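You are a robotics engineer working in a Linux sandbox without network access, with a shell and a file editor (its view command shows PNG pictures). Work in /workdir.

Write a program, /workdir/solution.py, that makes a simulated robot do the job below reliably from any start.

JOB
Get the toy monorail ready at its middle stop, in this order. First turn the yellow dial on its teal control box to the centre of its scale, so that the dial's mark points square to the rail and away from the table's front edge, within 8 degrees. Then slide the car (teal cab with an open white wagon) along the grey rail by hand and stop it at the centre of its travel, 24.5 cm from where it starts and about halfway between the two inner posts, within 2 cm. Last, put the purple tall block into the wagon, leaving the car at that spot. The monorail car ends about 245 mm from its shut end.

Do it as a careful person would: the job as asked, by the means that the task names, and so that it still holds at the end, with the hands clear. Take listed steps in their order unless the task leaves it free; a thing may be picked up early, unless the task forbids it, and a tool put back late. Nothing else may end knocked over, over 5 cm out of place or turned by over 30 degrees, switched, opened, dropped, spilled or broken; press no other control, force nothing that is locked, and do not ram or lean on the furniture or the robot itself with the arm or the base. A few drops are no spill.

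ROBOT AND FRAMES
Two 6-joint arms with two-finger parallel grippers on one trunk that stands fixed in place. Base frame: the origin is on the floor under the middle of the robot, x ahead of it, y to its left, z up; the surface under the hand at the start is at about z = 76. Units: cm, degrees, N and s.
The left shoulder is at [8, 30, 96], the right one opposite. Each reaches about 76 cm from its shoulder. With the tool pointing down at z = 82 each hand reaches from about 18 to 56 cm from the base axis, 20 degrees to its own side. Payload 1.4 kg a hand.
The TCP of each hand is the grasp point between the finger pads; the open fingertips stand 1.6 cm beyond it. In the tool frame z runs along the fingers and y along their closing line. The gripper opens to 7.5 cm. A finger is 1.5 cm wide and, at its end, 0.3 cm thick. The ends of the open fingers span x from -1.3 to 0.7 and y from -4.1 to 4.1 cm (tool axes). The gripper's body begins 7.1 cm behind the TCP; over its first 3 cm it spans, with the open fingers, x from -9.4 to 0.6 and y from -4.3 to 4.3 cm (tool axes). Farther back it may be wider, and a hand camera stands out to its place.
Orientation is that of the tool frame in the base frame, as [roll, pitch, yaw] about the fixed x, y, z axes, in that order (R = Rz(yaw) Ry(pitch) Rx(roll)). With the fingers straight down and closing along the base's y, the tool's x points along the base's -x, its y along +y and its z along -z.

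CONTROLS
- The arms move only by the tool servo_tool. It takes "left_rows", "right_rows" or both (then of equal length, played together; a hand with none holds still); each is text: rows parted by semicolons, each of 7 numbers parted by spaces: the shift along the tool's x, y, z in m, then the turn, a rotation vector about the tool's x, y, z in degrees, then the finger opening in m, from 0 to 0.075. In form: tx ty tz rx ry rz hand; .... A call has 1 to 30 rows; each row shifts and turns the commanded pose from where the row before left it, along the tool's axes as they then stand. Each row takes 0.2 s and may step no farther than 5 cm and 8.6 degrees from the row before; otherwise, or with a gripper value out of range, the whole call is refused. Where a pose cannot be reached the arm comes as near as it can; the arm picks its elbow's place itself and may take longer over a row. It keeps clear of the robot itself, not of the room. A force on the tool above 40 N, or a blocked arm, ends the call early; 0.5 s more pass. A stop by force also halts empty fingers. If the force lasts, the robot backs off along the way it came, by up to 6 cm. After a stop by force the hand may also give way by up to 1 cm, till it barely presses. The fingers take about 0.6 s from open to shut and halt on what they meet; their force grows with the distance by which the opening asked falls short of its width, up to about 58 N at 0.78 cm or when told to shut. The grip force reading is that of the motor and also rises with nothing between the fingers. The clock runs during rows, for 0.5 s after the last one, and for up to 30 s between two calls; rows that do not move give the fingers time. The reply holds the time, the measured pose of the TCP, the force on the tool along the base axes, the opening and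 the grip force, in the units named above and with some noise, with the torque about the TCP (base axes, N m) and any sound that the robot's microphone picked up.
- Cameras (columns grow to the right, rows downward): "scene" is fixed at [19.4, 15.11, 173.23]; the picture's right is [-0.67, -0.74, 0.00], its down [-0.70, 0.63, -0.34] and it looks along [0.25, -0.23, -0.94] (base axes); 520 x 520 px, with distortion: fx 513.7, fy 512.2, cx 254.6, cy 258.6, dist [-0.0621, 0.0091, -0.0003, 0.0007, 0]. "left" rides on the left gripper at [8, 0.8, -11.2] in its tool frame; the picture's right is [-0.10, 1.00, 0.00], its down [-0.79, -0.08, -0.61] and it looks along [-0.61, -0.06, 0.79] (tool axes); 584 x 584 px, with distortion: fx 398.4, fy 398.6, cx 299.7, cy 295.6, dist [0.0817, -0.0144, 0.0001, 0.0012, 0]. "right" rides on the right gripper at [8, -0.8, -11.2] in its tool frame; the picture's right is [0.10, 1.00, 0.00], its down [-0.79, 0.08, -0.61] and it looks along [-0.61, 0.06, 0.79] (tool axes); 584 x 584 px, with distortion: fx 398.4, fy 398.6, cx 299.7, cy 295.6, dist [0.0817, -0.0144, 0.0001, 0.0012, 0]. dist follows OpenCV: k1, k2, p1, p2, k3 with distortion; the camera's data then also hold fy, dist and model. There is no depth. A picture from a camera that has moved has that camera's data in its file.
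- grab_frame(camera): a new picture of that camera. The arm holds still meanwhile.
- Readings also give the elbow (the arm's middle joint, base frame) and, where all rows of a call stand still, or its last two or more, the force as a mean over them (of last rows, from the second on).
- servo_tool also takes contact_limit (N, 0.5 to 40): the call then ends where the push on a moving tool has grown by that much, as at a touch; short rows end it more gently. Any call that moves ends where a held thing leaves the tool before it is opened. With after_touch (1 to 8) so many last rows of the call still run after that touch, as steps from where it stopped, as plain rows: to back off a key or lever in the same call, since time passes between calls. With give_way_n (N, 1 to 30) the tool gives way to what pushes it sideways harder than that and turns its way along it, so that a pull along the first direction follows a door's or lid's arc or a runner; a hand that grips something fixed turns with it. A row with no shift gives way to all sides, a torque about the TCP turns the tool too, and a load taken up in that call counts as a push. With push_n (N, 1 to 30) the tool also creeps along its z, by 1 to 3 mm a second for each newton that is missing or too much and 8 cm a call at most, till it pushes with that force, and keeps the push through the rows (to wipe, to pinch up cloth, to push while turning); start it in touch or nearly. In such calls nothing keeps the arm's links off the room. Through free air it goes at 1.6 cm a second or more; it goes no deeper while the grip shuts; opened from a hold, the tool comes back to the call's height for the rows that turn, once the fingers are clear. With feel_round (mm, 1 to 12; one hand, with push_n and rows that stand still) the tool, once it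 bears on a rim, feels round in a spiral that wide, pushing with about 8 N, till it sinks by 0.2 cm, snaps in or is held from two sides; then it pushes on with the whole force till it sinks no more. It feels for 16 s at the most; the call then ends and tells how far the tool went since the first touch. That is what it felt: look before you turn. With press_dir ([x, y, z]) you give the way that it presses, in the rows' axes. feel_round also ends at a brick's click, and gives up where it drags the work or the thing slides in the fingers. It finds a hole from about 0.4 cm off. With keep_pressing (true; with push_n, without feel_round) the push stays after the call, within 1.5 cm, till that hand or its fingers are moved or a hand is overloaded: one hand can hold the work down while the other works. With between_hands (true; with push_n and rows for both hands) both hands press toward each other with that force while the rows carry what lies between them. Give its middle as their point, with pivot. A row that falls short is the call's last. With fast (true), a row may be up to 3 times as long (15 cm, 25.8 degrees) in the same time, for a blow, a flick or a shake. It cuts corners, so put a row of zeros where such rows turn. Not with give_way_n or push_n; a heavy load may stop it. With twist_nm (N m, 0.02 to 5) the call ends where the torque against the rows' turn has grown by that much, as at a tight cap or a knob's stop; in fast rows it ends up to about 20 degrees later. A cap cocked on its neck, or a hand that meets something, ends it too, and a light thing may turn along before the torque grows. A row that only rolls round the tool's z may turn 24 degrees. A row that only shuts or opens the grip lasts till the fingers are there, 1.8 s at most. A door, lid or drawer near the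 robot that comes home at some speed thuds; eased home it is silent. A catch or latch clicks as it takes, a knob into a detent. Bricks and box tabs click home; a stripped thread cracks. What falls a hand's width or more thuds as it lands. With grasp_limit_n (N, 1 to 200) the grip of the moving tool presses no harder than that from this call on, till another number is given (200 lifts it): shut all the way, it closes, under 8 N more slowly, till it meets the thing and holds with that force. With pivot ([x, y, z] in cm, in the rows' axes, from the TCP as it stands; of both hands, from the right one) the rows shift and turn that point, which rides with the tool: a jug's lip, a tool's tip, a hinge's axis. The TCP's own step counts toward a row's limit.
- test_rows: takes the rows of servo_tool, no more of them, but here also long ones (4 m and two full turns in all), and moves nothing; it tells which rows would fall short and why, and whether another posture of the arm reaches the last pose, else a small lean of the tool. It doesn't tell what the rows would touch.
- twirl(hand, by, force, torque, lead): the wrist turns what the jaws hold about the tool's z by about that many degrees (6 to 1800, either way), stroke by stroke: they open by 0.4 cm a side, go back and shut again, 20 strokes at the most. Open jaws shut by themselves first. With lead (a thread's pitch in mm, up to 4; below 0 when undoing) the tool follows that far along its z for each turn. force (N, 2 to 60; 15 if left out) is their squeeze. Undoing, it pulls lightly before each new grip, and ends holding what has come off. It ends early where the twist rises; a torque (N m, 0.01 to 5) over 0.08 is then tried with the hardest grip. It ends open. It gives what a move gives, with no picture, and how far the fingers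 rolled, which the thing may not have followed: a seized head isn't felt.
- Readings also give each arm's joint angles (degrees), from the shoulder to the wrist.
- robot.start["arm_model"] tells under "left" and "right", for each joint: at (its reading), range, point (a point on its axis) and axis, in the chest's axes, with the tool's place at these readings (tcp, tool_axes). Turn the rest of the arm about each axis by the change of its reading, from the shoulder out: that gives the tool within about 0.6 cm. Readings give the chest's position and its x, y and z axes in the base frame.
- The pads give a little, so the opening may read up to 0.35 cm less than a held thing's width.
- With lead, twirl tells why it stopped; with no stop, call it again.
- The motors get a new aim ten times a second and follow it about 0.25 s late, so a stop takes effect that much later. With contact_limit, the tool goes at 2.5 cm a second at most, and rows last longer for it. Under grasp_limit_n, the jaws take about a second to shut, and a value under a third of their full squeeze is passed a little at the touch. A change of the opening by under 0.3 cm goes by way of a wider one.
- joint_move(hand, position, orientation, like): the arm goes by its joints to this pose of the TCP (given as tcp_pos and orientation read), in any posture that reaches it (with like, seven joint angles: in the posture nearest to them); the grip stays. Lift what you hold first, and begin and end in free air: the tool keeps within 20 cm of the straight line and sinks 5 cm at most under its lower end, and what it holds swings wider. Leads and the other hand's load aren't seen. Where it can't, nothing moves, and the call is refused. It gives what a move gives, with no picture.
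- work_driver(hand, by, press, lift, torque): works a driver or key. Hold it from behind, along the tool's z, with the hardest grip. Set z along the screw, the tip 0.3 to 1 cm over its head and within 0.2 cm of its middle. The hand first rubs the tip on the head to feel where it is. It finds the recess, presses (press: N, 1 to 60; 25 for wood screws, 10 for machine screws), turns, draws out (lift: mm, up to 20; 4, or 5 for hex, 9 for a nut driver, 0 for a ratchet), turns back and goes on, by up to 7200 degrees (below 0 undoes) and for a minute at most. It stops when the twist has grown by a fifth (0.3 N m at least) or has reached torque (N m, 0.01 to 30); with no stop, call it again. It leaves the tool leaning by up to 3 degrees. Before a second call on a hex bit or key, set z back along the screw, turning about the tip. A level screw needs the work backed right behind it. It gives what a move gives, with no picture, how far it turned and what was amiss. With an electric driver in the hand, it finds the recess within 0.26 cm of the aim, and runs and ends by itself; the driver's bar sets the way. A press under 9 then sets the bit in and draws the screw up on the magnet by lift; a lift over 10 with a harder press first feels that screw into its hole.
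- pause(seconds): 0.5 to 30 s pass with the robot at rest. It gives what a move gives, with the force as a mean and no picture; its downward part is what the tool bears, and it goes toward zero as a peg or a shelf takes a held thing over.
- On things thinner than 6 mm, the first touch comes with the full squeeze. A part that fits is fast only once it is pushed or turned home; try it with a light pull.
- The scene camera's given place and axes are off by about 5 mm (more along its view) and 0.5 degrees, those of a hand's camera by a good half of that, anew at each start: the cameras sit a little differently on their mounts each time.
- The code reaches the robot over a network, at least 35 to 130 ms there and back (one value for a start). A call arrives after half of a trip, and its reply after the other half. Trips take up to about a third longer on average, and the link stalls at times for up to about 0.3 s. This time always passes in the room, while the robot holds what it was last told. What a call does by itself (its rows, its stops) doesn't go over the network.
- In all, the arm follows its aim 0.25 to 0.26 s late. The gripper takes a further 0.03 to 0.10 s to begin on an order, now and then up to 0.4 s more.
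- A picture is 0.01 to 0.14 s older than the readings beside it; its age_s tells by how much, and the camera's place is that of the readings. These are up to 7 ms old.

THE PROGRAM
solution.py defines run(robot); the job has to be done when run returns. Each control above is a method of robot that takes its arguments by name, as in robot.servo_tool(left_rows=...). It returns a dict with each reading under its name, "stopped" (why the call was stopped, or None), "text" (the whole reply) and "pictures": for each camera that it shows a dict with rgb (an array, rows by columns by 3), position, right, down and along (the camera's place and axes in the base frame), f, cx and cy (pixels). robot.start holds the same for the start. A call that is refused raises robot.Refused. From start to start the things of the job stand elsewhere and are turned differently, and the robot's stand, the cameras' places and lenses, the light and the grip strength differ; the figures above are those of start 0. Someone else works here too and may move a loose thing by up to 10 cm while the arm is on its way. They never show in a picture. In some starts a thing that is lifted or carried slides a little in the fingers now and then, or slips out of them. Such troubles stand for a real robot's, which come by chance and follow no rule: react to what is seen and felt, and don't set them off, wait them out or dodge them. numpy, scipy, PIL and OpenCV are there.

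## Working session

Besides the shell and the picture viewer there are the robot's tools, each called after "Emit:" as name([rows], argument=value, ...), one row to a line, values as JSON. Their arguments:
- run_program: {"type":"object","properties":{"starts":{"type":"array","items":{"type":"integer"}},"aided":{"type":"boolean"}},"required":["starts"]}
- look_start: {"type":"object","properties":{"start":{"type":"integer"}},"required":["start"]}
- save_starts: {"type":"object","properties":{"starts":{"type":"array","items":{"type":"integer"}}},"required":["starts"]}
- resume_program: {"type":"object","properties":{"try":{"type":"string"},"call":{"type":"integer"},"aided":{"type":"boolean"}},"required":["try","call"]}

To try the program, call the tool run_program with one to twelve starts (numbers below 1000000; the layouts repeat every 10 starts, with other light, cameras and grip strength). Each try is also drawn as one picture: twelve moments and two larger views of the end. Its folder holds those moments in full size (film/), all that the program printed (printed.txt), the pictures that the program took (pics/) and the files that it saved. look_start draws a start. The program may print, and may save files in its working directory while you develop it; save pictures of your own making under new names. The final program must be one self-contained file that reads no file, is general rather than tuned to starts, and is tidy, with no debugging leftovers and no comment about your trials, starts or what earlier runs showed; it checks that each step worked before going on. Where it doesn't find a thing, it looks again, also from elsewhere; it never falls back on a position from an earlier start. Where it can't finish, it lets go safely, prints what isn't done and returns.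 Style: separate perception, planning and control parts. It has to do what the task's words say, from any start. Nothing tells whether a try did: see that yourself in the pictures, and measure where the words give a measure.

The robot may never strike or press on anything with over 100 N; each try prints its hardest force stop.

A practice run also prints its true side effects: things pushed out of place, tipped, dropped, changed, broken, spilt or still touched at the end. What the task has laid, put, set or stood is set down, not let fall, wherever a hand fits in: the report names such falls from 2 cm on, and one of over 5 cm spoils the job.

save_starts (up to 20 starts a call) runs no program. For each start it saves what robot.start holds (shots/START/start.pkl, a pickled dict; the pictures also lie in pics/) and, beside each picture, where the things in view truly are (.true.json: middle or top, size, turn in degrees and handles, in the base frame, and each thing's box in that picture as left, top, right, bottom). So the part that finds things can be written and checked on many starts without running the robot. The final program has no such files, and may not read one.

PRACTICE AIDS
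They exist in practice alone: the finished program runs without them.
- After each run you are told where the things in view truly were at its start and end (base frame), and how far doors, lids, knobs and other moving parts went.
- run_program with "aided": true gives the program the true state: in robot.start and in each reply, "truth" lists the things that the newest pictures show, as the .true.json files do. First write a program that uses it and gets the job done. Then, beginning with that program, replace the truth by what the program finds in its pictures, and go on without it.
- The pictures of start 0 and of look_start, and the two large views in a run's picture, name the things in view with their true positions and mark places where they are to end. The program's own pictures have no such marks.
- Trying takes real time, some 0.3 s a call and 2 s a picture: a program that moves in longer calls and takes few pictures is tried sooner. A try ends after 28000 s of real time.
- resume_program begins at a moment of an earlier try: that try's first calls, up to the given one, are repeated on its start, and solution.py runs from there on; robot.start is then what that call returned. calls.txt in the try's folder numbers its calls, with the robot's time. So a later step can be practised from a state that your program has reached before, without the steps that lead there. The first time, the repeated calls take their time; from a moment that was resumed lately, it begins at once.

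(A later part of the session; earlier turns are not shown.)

Emit:
run_program(starts=[5000,5111,5222,5333,5444,5555,5666,5777,5888,5999])

```text
start 5000: the program ran to its end; ended at 152 s after 111 calls; force stops 0; side effects: none; picture: runs/015_start5000/film.png
truly, at the start (base frame, cm): monorail speed dial middle [40.3, -19.1, 81.4], turned to -40.0 degrees (shut -60.0, open 60.0); monorail car middle [51.1, -8.3, 83.1], slid to 0.0 (shut 0.0, open 49.0); 30 mm tall block middle [55.9, 16.8, 77.5], turned 118.0 degrees; monorail wagon top [49.1, -10.3, 83.4], turned -135.0 degrees; 40 mm tall block middle [52.9, -24.9, 77.5], turned -155.0 degrees; 30 mm tall block middle [23.2, -40.4, 77.5], turned -121.0 degrees; 27 mm gear middle [18.4, -25.5, 76.4], turned 135.0 degrees; 40 mm tall block middle [34.9, -7.9, 77.5], turned 108.0 degrees; monorail cord middle [61.1, -41.4, 77.7]; model lift crank middle [66.0, -30.1, 82.2], turned to -0.0 degrees (shut 0.0, open 360.0); 50 mm tall block middle [39.6, -3.4, 77.5], turned 152.0 degrees; 28 mm wheel middle [50.3, 5.7, 76.7], turned -122.0 degrees; 40 mm axle middle [45.6, 2.9, 76.3], turned -16.0 degrees; 30 mm tall block middle [14.7, -48.9, 77.5], turned -137.0 degrees; 44 mm wheel middle [70.9, 27.7, 76.7], turned 61.0 degrees; test table second drawer middle [55.7, -7.6, 66.0], slid to 0.0 (shut 0.0, open 33.0)
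truly, at the end (base frame, cm): monorail speed dial middle [40.3, -19.1, 81.4], turned to -0.7 degrees (shut -60.0, open 60.0); monorail car middle [68.2, 8.8, 83.1], slid to 24.15 (shut 0.0, open 49.0); 30 mm tall block middle [66.4, 6.5, 84.9], turned 45.0 degrees; monorail wagon top [66.1, 6.8, 83.4], turned -135.0 degrees; 30 mm tall block middle [14.7, -48.9, 77.5], turned -137.0 degrees; 30 mm tall block middle [20.4, -46.1, 77.5], turned -129.0 degrees; 30 mm tall block middle [11.9, -54.6, 77.5], turned -145.0 degrees; 30 mm tall block middle [23.2, -40.4, 77.5], turned -121.0 degrees; colour sorter sort button middle [30.2, -56.4, 79.6], slid to -0.0 (shut 0.0, open 0.3); colour sorter switch middle [37.4, -47.9, 80.4], turned to -0.0 degrees (shut 0.0, open 50.0); 27 mm gear middle [18.4, -25.5, 76.4], turned 135.0 degrees; gearbox rig output gear middle [12.1, -90.6, 85.0], turned to 0.0 degrees (shut 0.0, open 360.0)
truly, parts that move: monorail speed dial turns from -60 (shut) to 60 (open) degrees: -40 at the start, -40.1 to -0.7 on the way, -0.7 at the end; monorail car slides from 0 (shut) to 490 (open) mm: 0 at the start, 0 to 241.5 on the way, 241.5 at the end; model lift crank turns from 0 (shut) to 360 (open) degrees: -0 at the start, -0 to -0 on the way, -0 at the end; test table second drawer slides from 0 (shut) to 330 (open) mm: 0 at the start, 0 to 0 on the way, 0 at the end; colour sorter switch turns from 0 (shut) to 50 (open) degrees: -0 at the start, -0 to -0 on the way, -0 at the end; colour sorter fork slides from -80 (shut) to 80 (open) mm: 0 at the start, 0 to 0 on the way, 0 at the end; air tipper vent button slides from 0 (shut) to 3 (open) mm: -0 at the start, -0 to -0 on the way, -0 at the end; test table first drawer slides from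 0 (shut) to 330 (open) mm: 0 at the start, 0 to 0 on the way, 0 at the end
The dial stands 1.4 degrees from the centre of its scale.
The car stands 23.9 cm from its shut end.
The block is in the wagon, and the car 24.0 cm from its shut end.
The job is done.

start 5111: the program ran to its end; ended at 182 s after 121 calls; force stops 0; side effects: none; picture: runs/015_start5111/film.png
truly, at the start (base frame, cm): monorail speed dial middle [40.3, -26.2, 81.4], turned to -40.0 degrees (shut -60.0, open 60.0); monorail car middle [51.1, -15.3, 83.1], slid to 0.0 (shut 0.0, open 49.0); 30 mm tall block middle [59.4, 5.9, 77.5], turned 173.0 degrees; monorail wagon top [49.1, -17.4, 83.4], turned -135.0 degrees; 40 mm tall block middle [54.5, -26.2, 77.5], turned -155.0 degrees; 30 mm tall block middle [24.8, -41.8, 77.5], turned -121.0 degrees; 40 mm tall block middle [36.5, -9.3, 77.5], turned 108.0 degrees; 27 mm gear middle [18.4, -32.5, 76.4], turned 135.0 degrees; 50 mm tall block middle [41.2, -4.8, 77.5], turned 152.0 degrees; model lift crank middle [66.0, -37.2, 82.2], turned to -0.0 degrees (shut 0.0, open 360.0); monorail cord middle [61.1, -48.5, 77.7]; 28 mm wheel middle [52.0, 4.3, 76.7], turned -122.0 degrees; test table second drawer middle [55.7, -14.7, 66.0], slid to 0.0 (shut 0.0, open 33.0); 40 mm axle middle [47.2, 1.6, 76.3], turned -16.0 degrees; 44 mm wheel middle [72.4, 26.3, 76.7], turned 61.0 degrees; model lift cage middle [78.5, -36.1, 80.3], slid to -0.0 (shut 0.0, open 28.0)
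truly, at the end (base frame, cm): monorail speed dial middle [40.3, -26.2, 81.4], turned to -0.7 degrees (shut -60.0, open 60.0); monorail car middle [68.6, 2.1, 83.1], slid to 24.64 (shut 0.0, open 49.0); 30 mm tall block middle [66.5, -0.1, 84.9], turned 136.0 degrees; monorail wagon top [66.5, 0.0, 83.4], turned -135.0 degrees; 30 mm tall block middle [16.3, -50.3, 77.5], turned -137.0 degrees; 30 mm tall block middle [22.0, -47.4, 77.5], turned -129.0 degrees; 30 mm tall block middle [13.5, -55.9, 77.5], turned -145.0 degrees; 30 mm tall block middle [24.8, -41.8, 77.5], turned -121.0 degrees; 27 mm gear middle [18.4, -32.5, 76.4], turned 135.0 degrees; colour sorter sort button middle [30.2, -63.4, 79.6], slid to -0.0 (shut 0.0, open 0.3); colour sorter fork middle [43.7, -69.1, 84.5], slid to 0.0 (shut -8.0, open 8.0)
truly, parts that move: monorail speed dial turns from -60 (shut) to 60 (open) degrees: -40 at the start, -40.1 to -0.7 on the way, -0.7 at the end; monorail car slides from 0 (shut) to 490 (open) mm: 0 at the start, 0 to 246.5 on the way, 246.4 at the end; model lift crank turns from 0 (shut) to 360 (open) degrees: -0 at the start, -0 to -0 on the way, -0 at the end; test table second drawer slides from 0 (shut) to 330 (open) mm: 0 at the start, 0 to 0 on the way, 0 at the end; model lift cage slides from 0 (shut) to 280 (open) mm: -0 at the start, -0 to -0 on the way, -0 at the end; colour sorter switch turns from 0 (shut) to 50 (open) degrees: -0 at the start, -0 to -0 on the way, -0 at the end; colour sorter fork slides from -80 (shut) to 80 (open) mm: 0 at the start, 0 to 0 on the way, 0 at the end; air tipper vent button slides from 0 (shut) to 3 (open) mm: -0 at the start, -0 to -0 on the way, -0 at the end
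The dial stands 0.5 degrees from the centre of its scale.
The car stands 24.2 cm from its shut end.
The block is in the wagon, and the car 24.3 cm from its shut end.
The job is done.

start 5222: the program ran to its end; ended at 190 s after 137 calls; force stops 0; side effects: none; picture: runs/015_start5222/film.png
truly, at the start (base frame, cm): monorail speed dial middle [47.4, -19.1, 81.4], turned to -40.0 degrees (shut -60.0, open 60.0); monorail car middle [58.2, -8.3, 83.1], slid to 0.0 (shut 0.0, open 49.0); 30 mm tall block middle [67.0, 22.6, 77.5], turned 89.0 degrees; monorail wagon top [56.1, -10.3, 83.4], turned -135.0 degrees; 30 mm tall block middle [30.5, -40.2, 77.5], turned -121.0 degrees; 27 mm gear middle [25.5, -25.5, 76.4], turned 135.0 degrees; 40 mm tall block middle [60.2, -24.7, 77.5], turned -155.0 degrees; 40 mm tall block middle [42.2, -7.7, 77.5], turned 108.0 degrees; test table third drawer middle [28.9, -41.6, 66.0], slid to 0.0 (shut 0.0, open 33.0); colour sorter sort button middle [37.3, -56.4, 79.6], slid to -0.0 (shut 0.0, open 0.3); 50 mm tall block middle [46.9, -3.2, 77.5], turned 152.0 degrees; monorail cord middle [68.1, -41.4, 77.7]; 28 mm wheel middle [57.6, 5.9, 76.7], turned -122.0 degrees; 40 mm axle middle [52.9, 3.1, 76.3], turned -16.0 degrees; model lift crank middle [73.1, -30.1, 82.2], turned to -0.0 degrees (shut 0.0, open 360.0); colour sorter fork middle [50.7, -62.1, 84.5], slid to 0.0 (shut -8.0, open 8.0)
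truly, at the end (base frame, cm): monorail speed dial middle [47.4, -19.1, 81.4], turned to -0.8 degrees (shut -60.0, open 60.0); monorail car middle [75.8, 9.4, 83.1], slid to 24.92 (shut 0.0, open 49.0); 30 mm tall block middle [73.7, 7.5, 84.9], turned 41.0 degrees; monorail wagon top [73.8, 7.3, 83.4], turned -135.0 degrees; 30 mm tall block middle [22.0, -48.7, 77.5], turned -137.0 degrees; 30 mm tall block middle [27.6, -45.9, 77.5], turned -129.0 degrees; 30 mm tall block middle [19.2, -54.4, 77.5], turned -145.0 degrees; 30 mm building block middle [14.9, -36.0, 76.8], turned 135.0 degrees; 30 mm tall block middle [30.5, -40.2, 77.5], turned -121.0 degrees; colour sorter sort button middle [37.3, -56.4, 79.6], slid to -0.0 (shut 0.0, open 0.3); 27 mm gear middle [25.5, -25.5, 76.4], turned 135.0 degrees; colour sorter switch middle [44.5, -47.9, 80.4], turned to -0.0 degrees (shut 0.0, open 50.0); test table third drawer middle [28.9, -41.6, 66.0], slid to 0.0 (shut 0.0, open 33.0); colour sorter fork middle [50.7, -62.1, 84.5], slid to 0.0 (shut -8.0, open 8.0)
truly, parts that move: monorail speed dial turns from -60 (shut) to 60 (open) degrees: -40 at the start, -40.1 to -0.8 on the way, -0.8 at the end; monorail car slides from 0 (shut) to 490 (open) mm: 0 at the start, 0 to 249.2 on the way, 249.2 at the end; test table third drawer slides from 0 (shut) to 330 (open) mm: 0 at the start, 0 to 0 on the way, 0 at the end; colour sorter sort button slides from 0 (shut) to 3 (open) mm: -0 at the start, -0 to -0 on the way, -0 at the end; model lift crank turns from 0 (shut) to 360 (open) degrees: -0 at the start, -0 to -0 on the way, -0 at the end; colour sorter fork slides from -80 (shut) to 80 (open) mm: 0 at the start, 0 to 0 on the way, 0 at the end; test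 table second drawer slides from 0 (shut) to 330 (open) mm: 0 at the start, 0 to 0 on the way, 0 at the end; colour sorter switch turns from 0 (shut) to 50 (open) degrees: -0 at the start, -0 to -0 on the way, -0 at the end
The dial stands 0.0 degrees from the centre of its scale.
The car stands 24.7 cm from its shut end.
The block is in the wagon, and the car 24.8 cm from its shut end.
The job is done.

start 5333: the program ran to its end; ended at 143 s after 105 calls; force stops 0; side effects: none; picture: runs/015_start5333/film.png
truly, at the start (base frame, cm): monorail speed dial middle [40.3, -19.1, 81.4], turned to -40.0 degrees (shut -60.0, open 60.0); monorail car middle [51.1, -8.3, 83.1], slid to 0.0 (shut 0.0, open 49.0); 30 mm tall block middle [57.1, 19.9, 77.5], turned -177.0 degrees; monorail wagon top [49.1, -10.3, 83.4], turned -135.0 degrees; 30 mm tall block middle [29.1, -39.0, 77.5], turned -121.0 degrees; 30 mm tall block middle [26.2, -44.6, 77.5], turned -129.0 degrees; 40 mm tall block middle [58.8, -23.4, 77.5], turned -155.0 degrees; 27 mm gear middle [18.4, -25.5, 76.4], turned 135.0 degrees; 40 mm tall block middle [40.7, -6.5, 77.5], turned 108.0 degrees; monorail cord middle [61.1, -41.4, 77.7]; model lift crank middle [66.0, -30.1, 82.2], turned to -0.0 degrees (shut 0.0, open 360.0); 28 mm wheel middle [56.1, 7.2, 76.7], turned -122.0 degrees; 40 mm axle middle [51.5, 4.4, 76.3], turned -16.0 degrees; 50 mm tall block middle [45.4, -2.0, 77.5], turned 152.0 degrees; test table second drawer middle [55.7, -7.6, 66.0], slid to 0.0 (shut 0.0, open 33.0); 44 mm wheel middle [76.7, 29.1, 76.7], turned 61.0 degrees
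truly, at the end (base frame, cm): monorail speed dial middle [40.3, -19.1, 81.4], turned to -0.2 degrees (shut -60.0, open 60.0); monorail car middle [68.1, 8.7, 83.1], slid to 23.99 (shut 0.0, open 49.0); 30 mm tall block middle [66.2, 6.3, 84.9], turned 136.0 degrees; monorail wagon top [66.0, 6.6, 83.4], turned -135.0 degrees; 30 mm tall block middle [20.6, -47.4, 77.5], turned -137.0 degrees; 30 mm tall block middle [17.7, -53.1, 77.5], turned -145.0 degrees; 30 mm tall block middle [26.2, -44.6, 77.5], turned -129.0 degrees; colour sorter sort button middle [30.2, -56.4, 79.6], slid to -0.0 (shut 0.0, open 0.3); 30 mm tall block middle [29.1, -39.0, 77.5], turned -121.0 degrees; colour sorter switch middle [37.4, -47.9, 80.4], turned to -0.0 degrees (shut 0.0, open 50.0); 27 mm gear middle [18.4, -25.5, 76.4], turned 135.0 degrees; gearbox rig output gear middle [12.1, -90.6, 85.0], turned to 0.0 degrees (shut 0.0, open 360.0)
truly, parts that move: monorail speed dial turns from -60 (shut) to 60 (open) degrees: -40 at the start, -40.1 to -0.2 on the way, -0.2 at the end; monorail car slides from 0 (shut) to 490 (open) mm: 0 at the start, 0 to 240 on the way, 239.9 at the end; model lift crank turns from 0 (shut) to 360 (open) degrees: -0 at the start, -0 to -0 on the way, -0 at the end; test table second drawer slides from 0 (shut) to 330 (open) mm: 0 at the start, 0 to 0 on the way, 0 at the end; model lift cage slides from 0 (shut) to 280 (open) mm: -0 at the start, -0 to -0 on the way, -0 at the end; colour sorter switch turns from 0 (shut) to 50 (open) degrees: -0 at the start, -0 to -0 on the way, -0 at the end; colour sorter fork slides from -80 (shut) to 80 (open) mm: 0 at the start, 0 to 0 on the way, 0 at the end; air tipper vent button slides from 0 (shut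) to 3 (open) mm: -0 at the start, -0 to -0 on the way, -0 at the end
The dial stands 0.1 degrees from the centre of its scale.
The car stands 23.8 cm from its shut end.
The block is in the wagon, and the car 23.9 cm from its shut end.
The job is done.

start 5444: the program ran to its end; ended at 149 s after 103 calls; force stops 0; side effects: none; picture: runs/015_start5444/film.png
truly, at the start (base frame, cm): monorail speed dial middle [43.8, -22.6, 81.4], turned to -40.0 degrees (shut -60.0, open 60.0); monorail car middle [54.7, -11.8, 83.1], slid to 0.0 (shut 0.0, open 49.0); 30 mm tall block middle [60.4, 14.3, 77.5], turned 12.0 degrees; monorail wagon top [52.6, -13.9, 83.4], turned -135.0 degrees; 40 mm tall block middle [57.1, -27.7, 77.5], turned -155.0 degrees; 30 mm tall block middle [27.4, -43.3, 77.5], turned -121.0 degrees; 27 mm gear middle [21.9, -29.0, 76.4], turned 135.0 degrees; 40 mm tall block middle [39.2, -10.7, 77.5], turned 108.0 degrees; colour sorter switch middle [41.0, -51.4, 80.4], turned to -0.0 degrees (shut 0.0, open 50.0); 50 mm tall block middle [43.8, -6.2, 77.5], turned 152.0 degrees; model lift crank middle [69.6, -33.7, 82.2], turned to -0.0 degrees (shut 0.0, open 360.0); monorail cord middle [64.6, -44.9, 77.7]; 30 mm tall block middle [19.0, -51.8, 77.5], turned -137.0 degrees; 28 mm wheel middle [54.6, 2.8, 76.7], turned -122.0 degrees; 40 mm axle middle [49.9, 0.1, 76.3], turned -16.0 degrees; test table second drawer middle [59.3, -11.2, 66.0], slid to 0.0 (shut 0.0, open 33.0)
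truly, at the end (base frame, cm): monorail speed dial middle [43.8, -22.6, 81.4], turned to -1.3 degrees (shut -60.0, open 60.0); monorail car middle [72.2, 5.7, 83.1], slid to 24.75 (shut 0.0, open 49.0); 30 mm tall block middle [70.3, 3.9, 84.9], turned 50.0 degrees; monorail wagon top [70.1, 3.6, 83.4], turned -135.0 degrees; 30 mm tall block middle [19.0, -51.8, 77.5], turned -137.0 degrees; 30 mm tall block middle [24.6, -48.9, 77.5], turned -129.0 degrees; 30 mm tall block middle [16.1, -57.4, 77.5], turned -145.0 degrees; 47 mm gear middle [7.8, -43.1, 76.4], turned 135.0 degrees; 30 mm tall block middle [27.4, -43.3, 77.5], turned -121.0 degrees; colour sorter sort button middle [33.7, -59.9, 79.6], slid to -0.0 (shut 0.0, open 0.3); 27 mm gear middle [21.9, -29.0, 76.4], turned 135.0 degrees; colour sorter switch middle [41.0, -51.4, 80.4], turned to -0.0 degrees (shut 0.0, open 50.0)
truly, parts that move: monorail speed dial turns from -60 (shut) to 60 (open) degrees: -40 at the start, -40.2 to -1.3 on the way, -1.3 at the end; monorail car slides from 0 (shut) to 490 (open) mm: 0 at the start, 0 to 247.5 on the way, 247.5 at the end; colour sorter switch turns from 0 (shut) to 50 (open) degrees: -0 at the start, -0 to -0 on the way, -0 at the end; model lift crank turns from 0 (shut) to 360 (open) degrees: -0 at the start, -0 to -0 on the way, -0 at the end; test table second drawer slides from 0 (shut) to 330 (open) mm: 0 at the start, 0 to 0 on the way, 0 at the end; colour sorter fork slides from -80 (shut) to 80 (open) mm: 0 at the start, 0 to 0 on the way, 0 at the end; air tipper vent button slides from 0 (shut) to 3 (open) mm: -0 at the start, -0 to -0 on the way, -0 at the end; test table first drawer slides from 0 (shut) to 330 (open) mm: 0 at the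 start, 0 to 0 on the way, 0 at the end
The dial stands 1.1 degrees from the centre of its scale.
The car stands 24.7 cm from its shut end.
The block is in the wagon, and the car 24.8 cm from its shut end.
The job is done.

start 5555: the program ran to its end; ended at 145 s after 108 calls; force stops 0; side effects: none; picture: runs/015_start5555/film.png
truly, at the start (base frame, cm): monorail speed dial middle [47.0, 10.0, 81.4], turned to -40.0 degrees (shut -60.0, open 60.0); monorail car middle [47.0, 25.3, 83.1], slid to 0.0 (shut 0.0, open 49.0); 30 mm tall block middle [36.2, 49.7, 77.5], turned -106.0 degrees; monorail wagon top [47.0, 22.4, 83.4], turned -90.0 degrees; 47 mm gear middle [36.0, -30.0, 76.4], turned -180.0 degrees; 50 mm tall block middle [32.4, 25.7, 77.5], turned -163.0 degrees; 30 mm tall block middle [49.0, -30.0, 77.5], turned -100.0 degrees; 30 mm tall block middle [47.0, -24.0, 77.5], turned -92.0 degrees; 40 mm axle middle [32.2, 34.5, 76.3], turned 29.0 degrees; 28 mm wheel middle [33.6, 39.8, 76.7], turned -77.0 degrees; 30 mm building block middle [33.0, -20.0, 76.8], turned -180.0 degrees; 40 mm tall block middle [32.3, 19.2, 77.5], turned 153.0 degrees; 30 mm tall block middle [49.0, -18.0, 77.5], turned -84.0 degrees; 30 mm tall block middle [47.0, -12.0, 77.5], turned -76.0 degrees; 40 mm tall block middle [57.0, 20.0, 77.5], turned -110.0 degrees; 27 mm gear middle [36.0, -10.0, 76.4], turned -180.0 degrees
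truly, at the end (base frame, cm): monorail speed dial middle [47.0, 10.0, 81.4], turned to -0.6 degrees (shut -60.0, open 60.0); monorail car middle [47.0, 50.3, 83.1], slid to 24.99 (shut 0.0, open 49.0); 30 mm tall block middle [47.3, 47.4, 84.9], turned -90.0 degrees; monorail wagon top [47.0, 47.4, 83.4], turned -90.0 degrees; 28 mm wheel middle [33.6, 39.8, 76.7], turned -77.0 degrees; 40 mm axle middle [32.2, 34.5, 76.3], turned 29.0 degrees; 50 mm tall block middle [32.4, 25.7, 77.5], turned -163.0 degrees; 47 mm gear middle [36.0, -30.0, 76.4], turned -180.0 degrees; 44 mm wheel middle [32.5, 69.8, 76.7], turned 106.0 degrees; dynamo lamp crank middle [41.5, -63.7, 81.8], turned to 0.0 degrees (shut 0.0, open 360.0); 40 mm tall block middle [32.3, 19.2, 77.5], turned 153.0 degrees; 30 mm building block middle [33.0, -20.0, 76.8], turned -180.0 degrees; 30 mm tall block middle [47.0, -24.0, 77.5], turned -92.0 degrees; 30 mm tall block middle [56.0, 52.0, 77.5], turned -80.0 degrees
truly, parts that move: monorail speed dial turns from -60 (shut) to 60 (open) degrees: -40 at the start, -40 to -0.6 on the way, -0.6 at the end; monorail car slides from 0 (shut) to 490 (open) mm: 0 at the start, 0 to 249.9 on the way, 249.9 at the end; test table third drawer slides from 0 (shut) to 330 (open) mm: 0 at the start, 0 to 0 on the way, 0 at the end; colour sorter sort button slides from 0 (shut) to 3 (open) mm: -0 at the start, -0 to -0 on the way, -0 at the end; colour sorter switch turns from 0 (shut) to 50 (open) degrees: -0 at the start, -0 to -0 on the way, -0 at the end; model lift crank turns from 0 (shut) to 360 (open) degrees: -0 at the start, -0 to -0 on the way, -0 at the end; test table second drawer slides from 0 (shut) to 330 (open) mm: 0 at the start, 0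 to 0 on the way, 0 at the end; model lift cage slides from 0 (shut) to 280 (open) mm: -0 at the start, -0 to -0 on the way, -0 at the end
The dial stands 0.1 degrees from the centre of its scale.
The car stands 25.0 cm from its shut end.
The block is in the wagon, and the car 25.0 cm from its shut end.
The job is done.

start 5666: the program ran to its end; ended at 157 s after 125 calls; force stops 0; side effects: none; picture: runs/015_start5666/film.png
truly, at the start (base frame, cm): monorail speed dial middle [47.0, 10.0, 81.4], turned to -40.0 degrees (shut -60.0, open 60.0); monorail car middle [47.0, 25.3, 83.1], slid to 0.0 (shut 0.0, open 49.0); 30 mm tall block middle [36.9, 53.3, 77.5], turned 44.0 degrees; monorail wagon top [47.0, 22.4, 83.4], turned -90.0 degrees; 50 mm tall block middle [35.4, 27.7, 77.5], turned -163.0 degrees; 47 mm gear middle [36.0, -30.0, 76.4], turned -180.0 degrees; 40 mm axle middle [35.2, 36.4, 76.3], turned 29.0 degrees; 40 mm tall block middle [35.3, 21.2, 77.5], turned 153.0 degrees; 30 mm tall block middle [52.0, -28.1, 77.5], turned -100.0 degrees; 28 mm wheel middle [36.6, 41.7, 76.7], turned -77.0 degrees; 30 mm tall block middle [50.0, -22.1, 77.5], turned -92.0 degrees; 30 mm building block middle [36.0, -18.1, 76.8], turned -180.0 degrees; 30 mm tall block middle [52.0, -16.1, 77.5], turned -84.0 degrees; 27 mm gear middle [36.0, -10.0, 76.4], turned -180.0 degrees; 40 mm tall block middle [60.0, 21.9, 77.5], turned -110.0 degrees; test table second drawer middle [49.8, 29.0, 66.0], slid to 0.0 (shut 0.0, open 33.0)
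truly, at the end (base frame, cm): monorail speed dial middle [47.0, 10.0, 81.4], turned to -0.7 degrees (shut -60.0, open 60.0); monorail car middle [47.0, 49.7, 83.1], slid to 24.37 (shut 0.0, open 49.0); 30 mm tall block middle [47.2, 46.9, 84.9], turned 0.0 degrees; monorail wagon top [47.0, 46.8, 83.4], turned -90.0 degrees; 28 mm wheel middle [36.6, 41.7, 76.7], turned -77.0 degrees; 40 mm axle middle [35.2, 36.4, 76.3], turned 29.0 degrees; 50 mm tall block middle [35.4, 27.7, 77.5], turned -163.0 degrees; 47 mm gear middle [36.0, -30.0, 76.4], turned -180.0 degrees; dynamo lamp crank middle [41.5, -63.7, 81.8], turned to 0.0 degrees (shut 0.0, open 360.0); 44 mm wheel middle [35.5, 71.8, 76.7], turned 106.0 degrees; 40 mm tall block middle [35.3, 21.2, 77.5], turned 153.0 degrees; 30 mm building block middle [36.0, -18.1, 76.8], turned -180.0 degrees
truly, parts that move: monorail speed dial turns from -60 (shut) to 60 (open) degrees: -40 at the start, -40.1 to -0.7 on the way, -0.7 at the end; monorail car slides from 0 (shut) to 490 (open) mm: 0 at the start, 0 to 243.7 on the way, 243.7 at the end; test table second drawer slides from 0 (shut) to 330 (open) mm: 0 at the start, 0 to 0 on the way, 0 at the end; test table third drawer slides from 0 (shut) to 330 (open) mm: 0 at the start, 0 to 0 on the way, 0 at the end; colour sorter sort button slides from 0 (shut) to 3 (open) mm: -0 at the start, -0 to -0 on the way, -0 at the end; colour sorter switch turns from 0 (shut) to 50 (open) degrees: -0 at the start, -0 to -0 on the way, -0 at the end; model lift crank turns from 0 (shut) to 360 (open) degrees: -0 at the start, -0 to -0 on the way, -0 at the end; model lift cage slides from 0 (shut) to 280 (open) mm: -0 at the start, -0 to -0 on the way, -0 at the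 end
The dial stands 0.4 degrees from the centre of its scale.
The car stands 24.2 cm from its shut end.
The block is in the wagon, and the car 24.3 cm from its shut end.
The job is done.

start 5777: the program ran to its end; ended at 173 s after 126 calls; force stops 0; side effects: none; picture: runs/015_start5777/film.png
truly, at the start (base frame, cm): monorail speed dial middle [43.8, -15.6, 81.4], turned to -40.0 degrees (shut -60.0, open 60.0); monorail car middle [54.7, -4.7, 83.1], slid to 0.0 (shut 0.0, open 49.0); 30 mm tall block middle [58.1, 17.5, 77.5], turned -56.0 degrees; monorail wagon top [52.6, -6.8, 83.4], turned -135.0 degrees; colour sorter switch middle [41.0, -44.4, 80.4], turned to -0.0 degrees (shut 0.0, open 50.0); 30 mm tall block middle [27.7, -35.9, 77.5], turned -121.0 degrees; 30 mm tall block middle [24.9, -41.6, 77.5], turned -129.0 degrees; 40 mm tall block middle [57.4, -20.4, 77.5], turned -155.0 degrees; 27 mm gear middle [21.9, -21.9, 76.4], turned 135.0 degrees; 28 mm wheel middle [54.9, 10.2, 76.7], turned -122.0 degrees; 40 mm axle middle [50.1, 7.4, 76.3], turned -16.0 degrees; monorail cord middle [64.6, -37.9, 77.7]; 40 mm tall block middle [39.5, -3.4, 77.5], turned 108.0 degrees; model lift crank middle [69.6, -26.6, 82.2], turned to -0.0 degrees (shut 0.0, open 360.0); 50 mm tall block middle [44.1, 1.1, 77.5], turned 152.0 degrees; 44 mm wheel middle [75.4, 32.2, 76.7], turned 61.0 degrees
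truly, at the end (base frame, cm): monorail speed dial middle [43.8, -15.6, 81.4], turned to -0.1 degrees (shut -60.0, open 60.0); monorail car middle [71.3, 12.0, 83.1], slid to 23.58 (shut 0.0, open 49.0); 30 mm tall block middle [69.1, 9.8, 84.9], turned -125.0 degrees; monorail wagon top [69.3, 9.9, 83.4], turned -135.0 degrees; 30 mm tall block middle [19.2, -44.4, 77.5], turned -137.0 degrees; 30 mm tall block middle [16.4, -50.1, 77.5], turned -145.0 degrees; 30 mm tall block middle [24.9, -41.6, 77.5], turned -129.0 degrees; 30 mm tall block middle [27.7, -35.9, 77.5], turned -121.0 degrees; colour sorter sort button middle [33.7, -52.8, 79.6], slid to -0.0 (shut 0.0, open 0.3); colour sorter switch middle [41.0, -44.4, 80.4], turned to -0.0 degrees (shut 0.0, open 50.0); 27 mm gear middle [21.9, -21.9, 76.4], turned 135.0 degrees; colour sorter fork middle [47.2, -58.5, 84.5], slid to 0.0 (shut -8.0, open 8.0); gearbox rig output gear middle [15.6, -87.0, 85.0], turned to 0.0 degrees (shut 0.0, open 360.0)
truly, parts that move: monorail speed dial turns from -60 (shut) to 60 (open) degrees: -40 at the start, -40.1 to -0.1 on the way, -0.1 at the end; monorail car slides from 0 (shut) to 490 (open) mm: 0 at the start, 0 to 235.8 on the way, 235.8 at the end; colour sorter switch turns from 0 (shut) to 50 (open) degrees: -0 at the start, -0 to -0 on the way, -0 at the end; model lift crank turns from 0 (shut) to 360 (open) degrees: -0 at the start, -0 to -0 on the way, -0 at the end; test table second drawer slides from 0 (shut) to 330 (open) mm: 0 at the start, 0 to 0 on the way, 0 at the end; colour sorter fork slides from -80 (shut) to 80 (open) mm: 0 at the start, 0 to 0 on the way, 0 at the end; air tipper vent button slides from 0 (shut) to 3 (open) mm: -0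 at the start, -0 to -0 on the way, -0 at the end; test table first drawer slides from 0 (shut) to 330 (open) mm: 0 at the start, 0 to 0 on the way, 0 at the end
The dial stands 0.7 degrees from the centre of its scale.
The car stands 23.2 cm from its shut end.
The block is in the wagon, and the car 23.2 cm from its shut end.
The job is done.

start 5888: the program ran to its end; ended at 143 s after 97 calls; force stops 0; side effects: none; picture: runs/015_start5888/film.png
truly, at the start (base frame, cm): monorail speed dial middle [40.3, -19.1, 81.4], turned to -40.0 degrees (shut -60.0, open 60.0); monorail car middle [51.1, -8.3, 83.1], slid to 0.0 (shut 0.0, open 49.0); 30 mm tall block middle [57.6, 15.2, 77.5], turned -88.0 degrees; monorail wagon top [49.1, -10.3, 83.4], turned -135.0 degrees; colour sorter switch middle [37.4, -47.9, 80.4], turned to -0.0 degrees (shut 0.0, open 50.0); 30 mm tall block middle [25.2, -38.5, 77.5], turned -121.0 degrees; 40 mm tall block middle [54.9, -22.9, 77.5], turned -155.0 degrees; 30 mm tall block middle [22.3, -44.1, 77.5], turned -129.0 degrees; 27 mm gear middle [18.4, -25.5, 76.4], turned 135.0 degrees; monorail cord middle [61.1, -41.4, 77.7]; 40 mm tall block middle [36.8, -6.0, 77.5], turned 108.0 degrees; model lift crank middle [66.0, -30.1, 82.2], turned to -0.0 degrees (shut 0.0, open 360.0); 28 mm wheel middle [52.3, 7.6, 76.7], turned -122.0 degrees; 40 mm axle middle [47.6, 4.9, 76.3], turned -16.0 degrees; 30 mm tall block middle [16.7, -47.0, 77.5], turned -137.0 degrees; 50 mm tall block middle [41.5, -1.5, 77.5], turned 152.0 degrees
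truly, at the end (base frame, cm): monorail speed dial middle [40.3, -19.1, 81.4], turned to -0.4 degrees (shut -60.0, open 60.0); monorail car middle [68.5, 9.1, 83.1], slid to 24.52 (shut 0.0, open 49.0); 30 mm tall block middle [66.3, 6.8, 84.9], turned -135.0 degrees; monorail wagon top [66.4, 7.0, 83.4], turned -135.0 degrees; 30 mm tall block middle [16.7, -47.0, 77.5], turned -137.0 degrees; 30 mm tall block middle [22.3, -44.1, 77.5], turned -129.0 degrees; 30 mm tall block middle [13.9, -52.6, 77.5], turned -145.0 degrees; 30 mm tall block middle [25.2, -38.5, 77.5], turned -121.0 degrees; colour sorter sort button middle [30.2, -56.4, 79.6], slid to -0.0 (shut 0.0, open 0.3); colour sorter switch middle [37.4, -47.9, 80.4], turned to -0.0 degrees (shut 0.0, open 50.0); 27 mm gear middle [18.4, -25.5, 76.4], turned 135.0 degrees; colour sorter fork middle [43.7, -62.1, 84.5], slid to 0.0 (shut -8.0, open 8.0); gearbox rig motor switch middle [16.6, -78.2, 81.0], turned to -0.0 degrees (shut 0.0, open 50.0)
truly, parts that move: monorail speed dial turns from -60 (shut) to 60 (open) degrees: -40 at the start, -40 to -0.4 on the way, -0.4 at the end; monorail car slides from 0 (shut) to 490 (open) mm: 0 at the start, 0 to 245.2 on the way, 245.2 at the end; colour sorter switch turns from 0 (shut) to 50 (open) degrees: -0 at the start, -0 to -0 on the way, -0 at the end; model lift crank turns from 0 (shut) to 360 (open) degrees: -0 at the start, -0 to -0 on the way, -0 at the end; colour sorter fork slides from -80 (shut) to 80 (open) mm: 0 at the start, 0 to 0 on the way, 0 at the end; test table second drawer slides from 0 (shut) to 330 (open) mm: 0 at the start, 0 to 0 on the way, 0 at the end; gearbox rig motor switch turns from 0 (shut) to 50 (open) degrees: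 -0 at the start, -0 to -0 on the way, -0 at the end; colour sorter sort button slides from 0 (shut) to 3 (open) mm: -0 at the start, -0 to -0 on the way, -0 at the end
The dial stands 0.6 degrees from the centre of its scale.
The car stands 24.3 cm from its shut end.
The block is in the wagon, and the car 24.3 cm from its shut end.
The job is done.

start 5999: the program ran to its end; ended at 138 s after 98 calls; force stops 0; side effects: none; picture: runs/015_start5999/film.png
truly, at the start (base frame, cm): monorail speed dial middle [40.3, -19.1, 81.4], turned to -40.0 degrees (shut -60.0, open 60.0); monorail car middle [51.1, -8.3, 83.1], slid to 0.0 (shut 0.0, open 49.0); 30 mm tall block middle [54.9, 18.0, 77.5], turned 56.0 degrees; monorail wagon top [49.1, -10.3, 83.4], turned -135.0 degrees; 40 mm tall block middle [53.7, -24.0, 77.5], turned -155.0 degrees; 30 mm tall block middle [24.0, -39.6, 77.5], turned -121.0 degrees; 27 mm gear middle [18.4, -25.5, 76.4], turned 135.0 degrees; 40 mm tall block middle [35.8, -7.1, 77.5], turned 108.0 degrees; 30 mm tall block middle [21.2, -45.3, 77.5], turned -129.0 degrees; monorail cord middle [61.1, -41.4, 77.7]; model lift crank middle [66.0, -30.1, 82.2], turned to -0.0 degrees (shut 0.0, open 360.0); 28 mm wheel middle [51.2, 6.5, 76.7], turned -122.0 degrees; colour sorter sort button middle [30.2, -56.4, 79.6], slid to -0.0 (shut 0.0, open 0.3); 50 mm tall block middle [40.4, -2.5, 77.5], turned 152.0 degrees; 40 mm axle middle [46.5, 3.7, 76.3], turned -16.0 degrees; 30 mm tall block middle [15.6, -48.1, 77.5], turned -137.0 degrees
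truly, at the end (base frame, cm): monorail speed dial middle [40.3, -19.1, 81.4], turned to -1.3 degrees (shut -60.0, open 60.0); monorail car middle [68.2, 8.8, 83.1], slid to 24.08 (shut 0.0, open 49.0); 30 mm tall block middle [65.6, 6.9, 84.9], turned 59.0 degrees; monorail wagon top [66.1, 6.7, 83.4], turned -135.0 degrees; 30 mm tall block middle [15.6, -48.1, 77.5], turned -137.0 degrees; 30 mm tall block middle [21.2, -45.3, 77.5], turned -129.0 degrees; 30 mm tall block middle [12.7, -53.7, 77.5], turned -145.0 degrees; 30 mm tall block middle [24.0, -39.6, 77.5], turned -121.0 degrees; colour sorter sort button middle [30.2, -56.4, 79.6], slid to -0.0 (shut 0.0, open 0.3); colour sorter switch middle [37.4, -47.9, 80.4], turned to -0.0 degrees (shut 0.0, open 50.0); 27 mm gear middle [18.4, -25.5, 76.4], turned 135.0 degrees; colour sorter fork middle [43.7, -62.1, 84.5], slid to 0.0 (shut -8.0, open 8.0); gearbox rig input gear middle [17.4, -85.3, 85.0], turned to 0.0 degrees (shut 0.0, open 360.0); gearbox rig output gear middle [12.1, -90.6, 85.0], turned to 0.0 degrees (shut 0.0, open 360.0)
truly, parts that move: monorail speed dial turns from -60 (shut) to 60 (open) degrees: -40 at the start, -40.4 to -1.3 on the way, -1.3 at the end; monorail car slides from 0 (shut) to 490 (open) mm: 0 at the start, 0 to 240.8 on the way, 240.8 at the end; model lift crank turns from 0 (shut) to 360 (open) degrees: -0 at the start, -0 to -0 on the way, -0 at the end; colour sorter sort button slides from 0 (shut) to 3 (open) mm: -0 at the start, -0 to -0 on the way, -0 at the end; colour sorter fork slides from -80 (shut) to 80 (open) mm: 0 at the start, 0 to 0 on the way, 0 at the end; test table second drawer slides from 0 (shut) to 330 (open) mm: 0 at the start,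 0 to 0 on the way, 0 at the end; gearbox rig input gear turns from 0 (shut) to 360 (open) degrees: 0 at the start, 0 to 0 on the way, 0 at the end; model lift cage slides from 0 (shut) to 280 (open) mm: -0 at the start, -0 to -0 on the way, -0 at the end
The dial stands 1.6 degrees from the centre of its scale.
The car stands 24.0 cm from its shut end.
The block is in the wagon, and the car 24.0 cm from its shut end.
The job is done.
```

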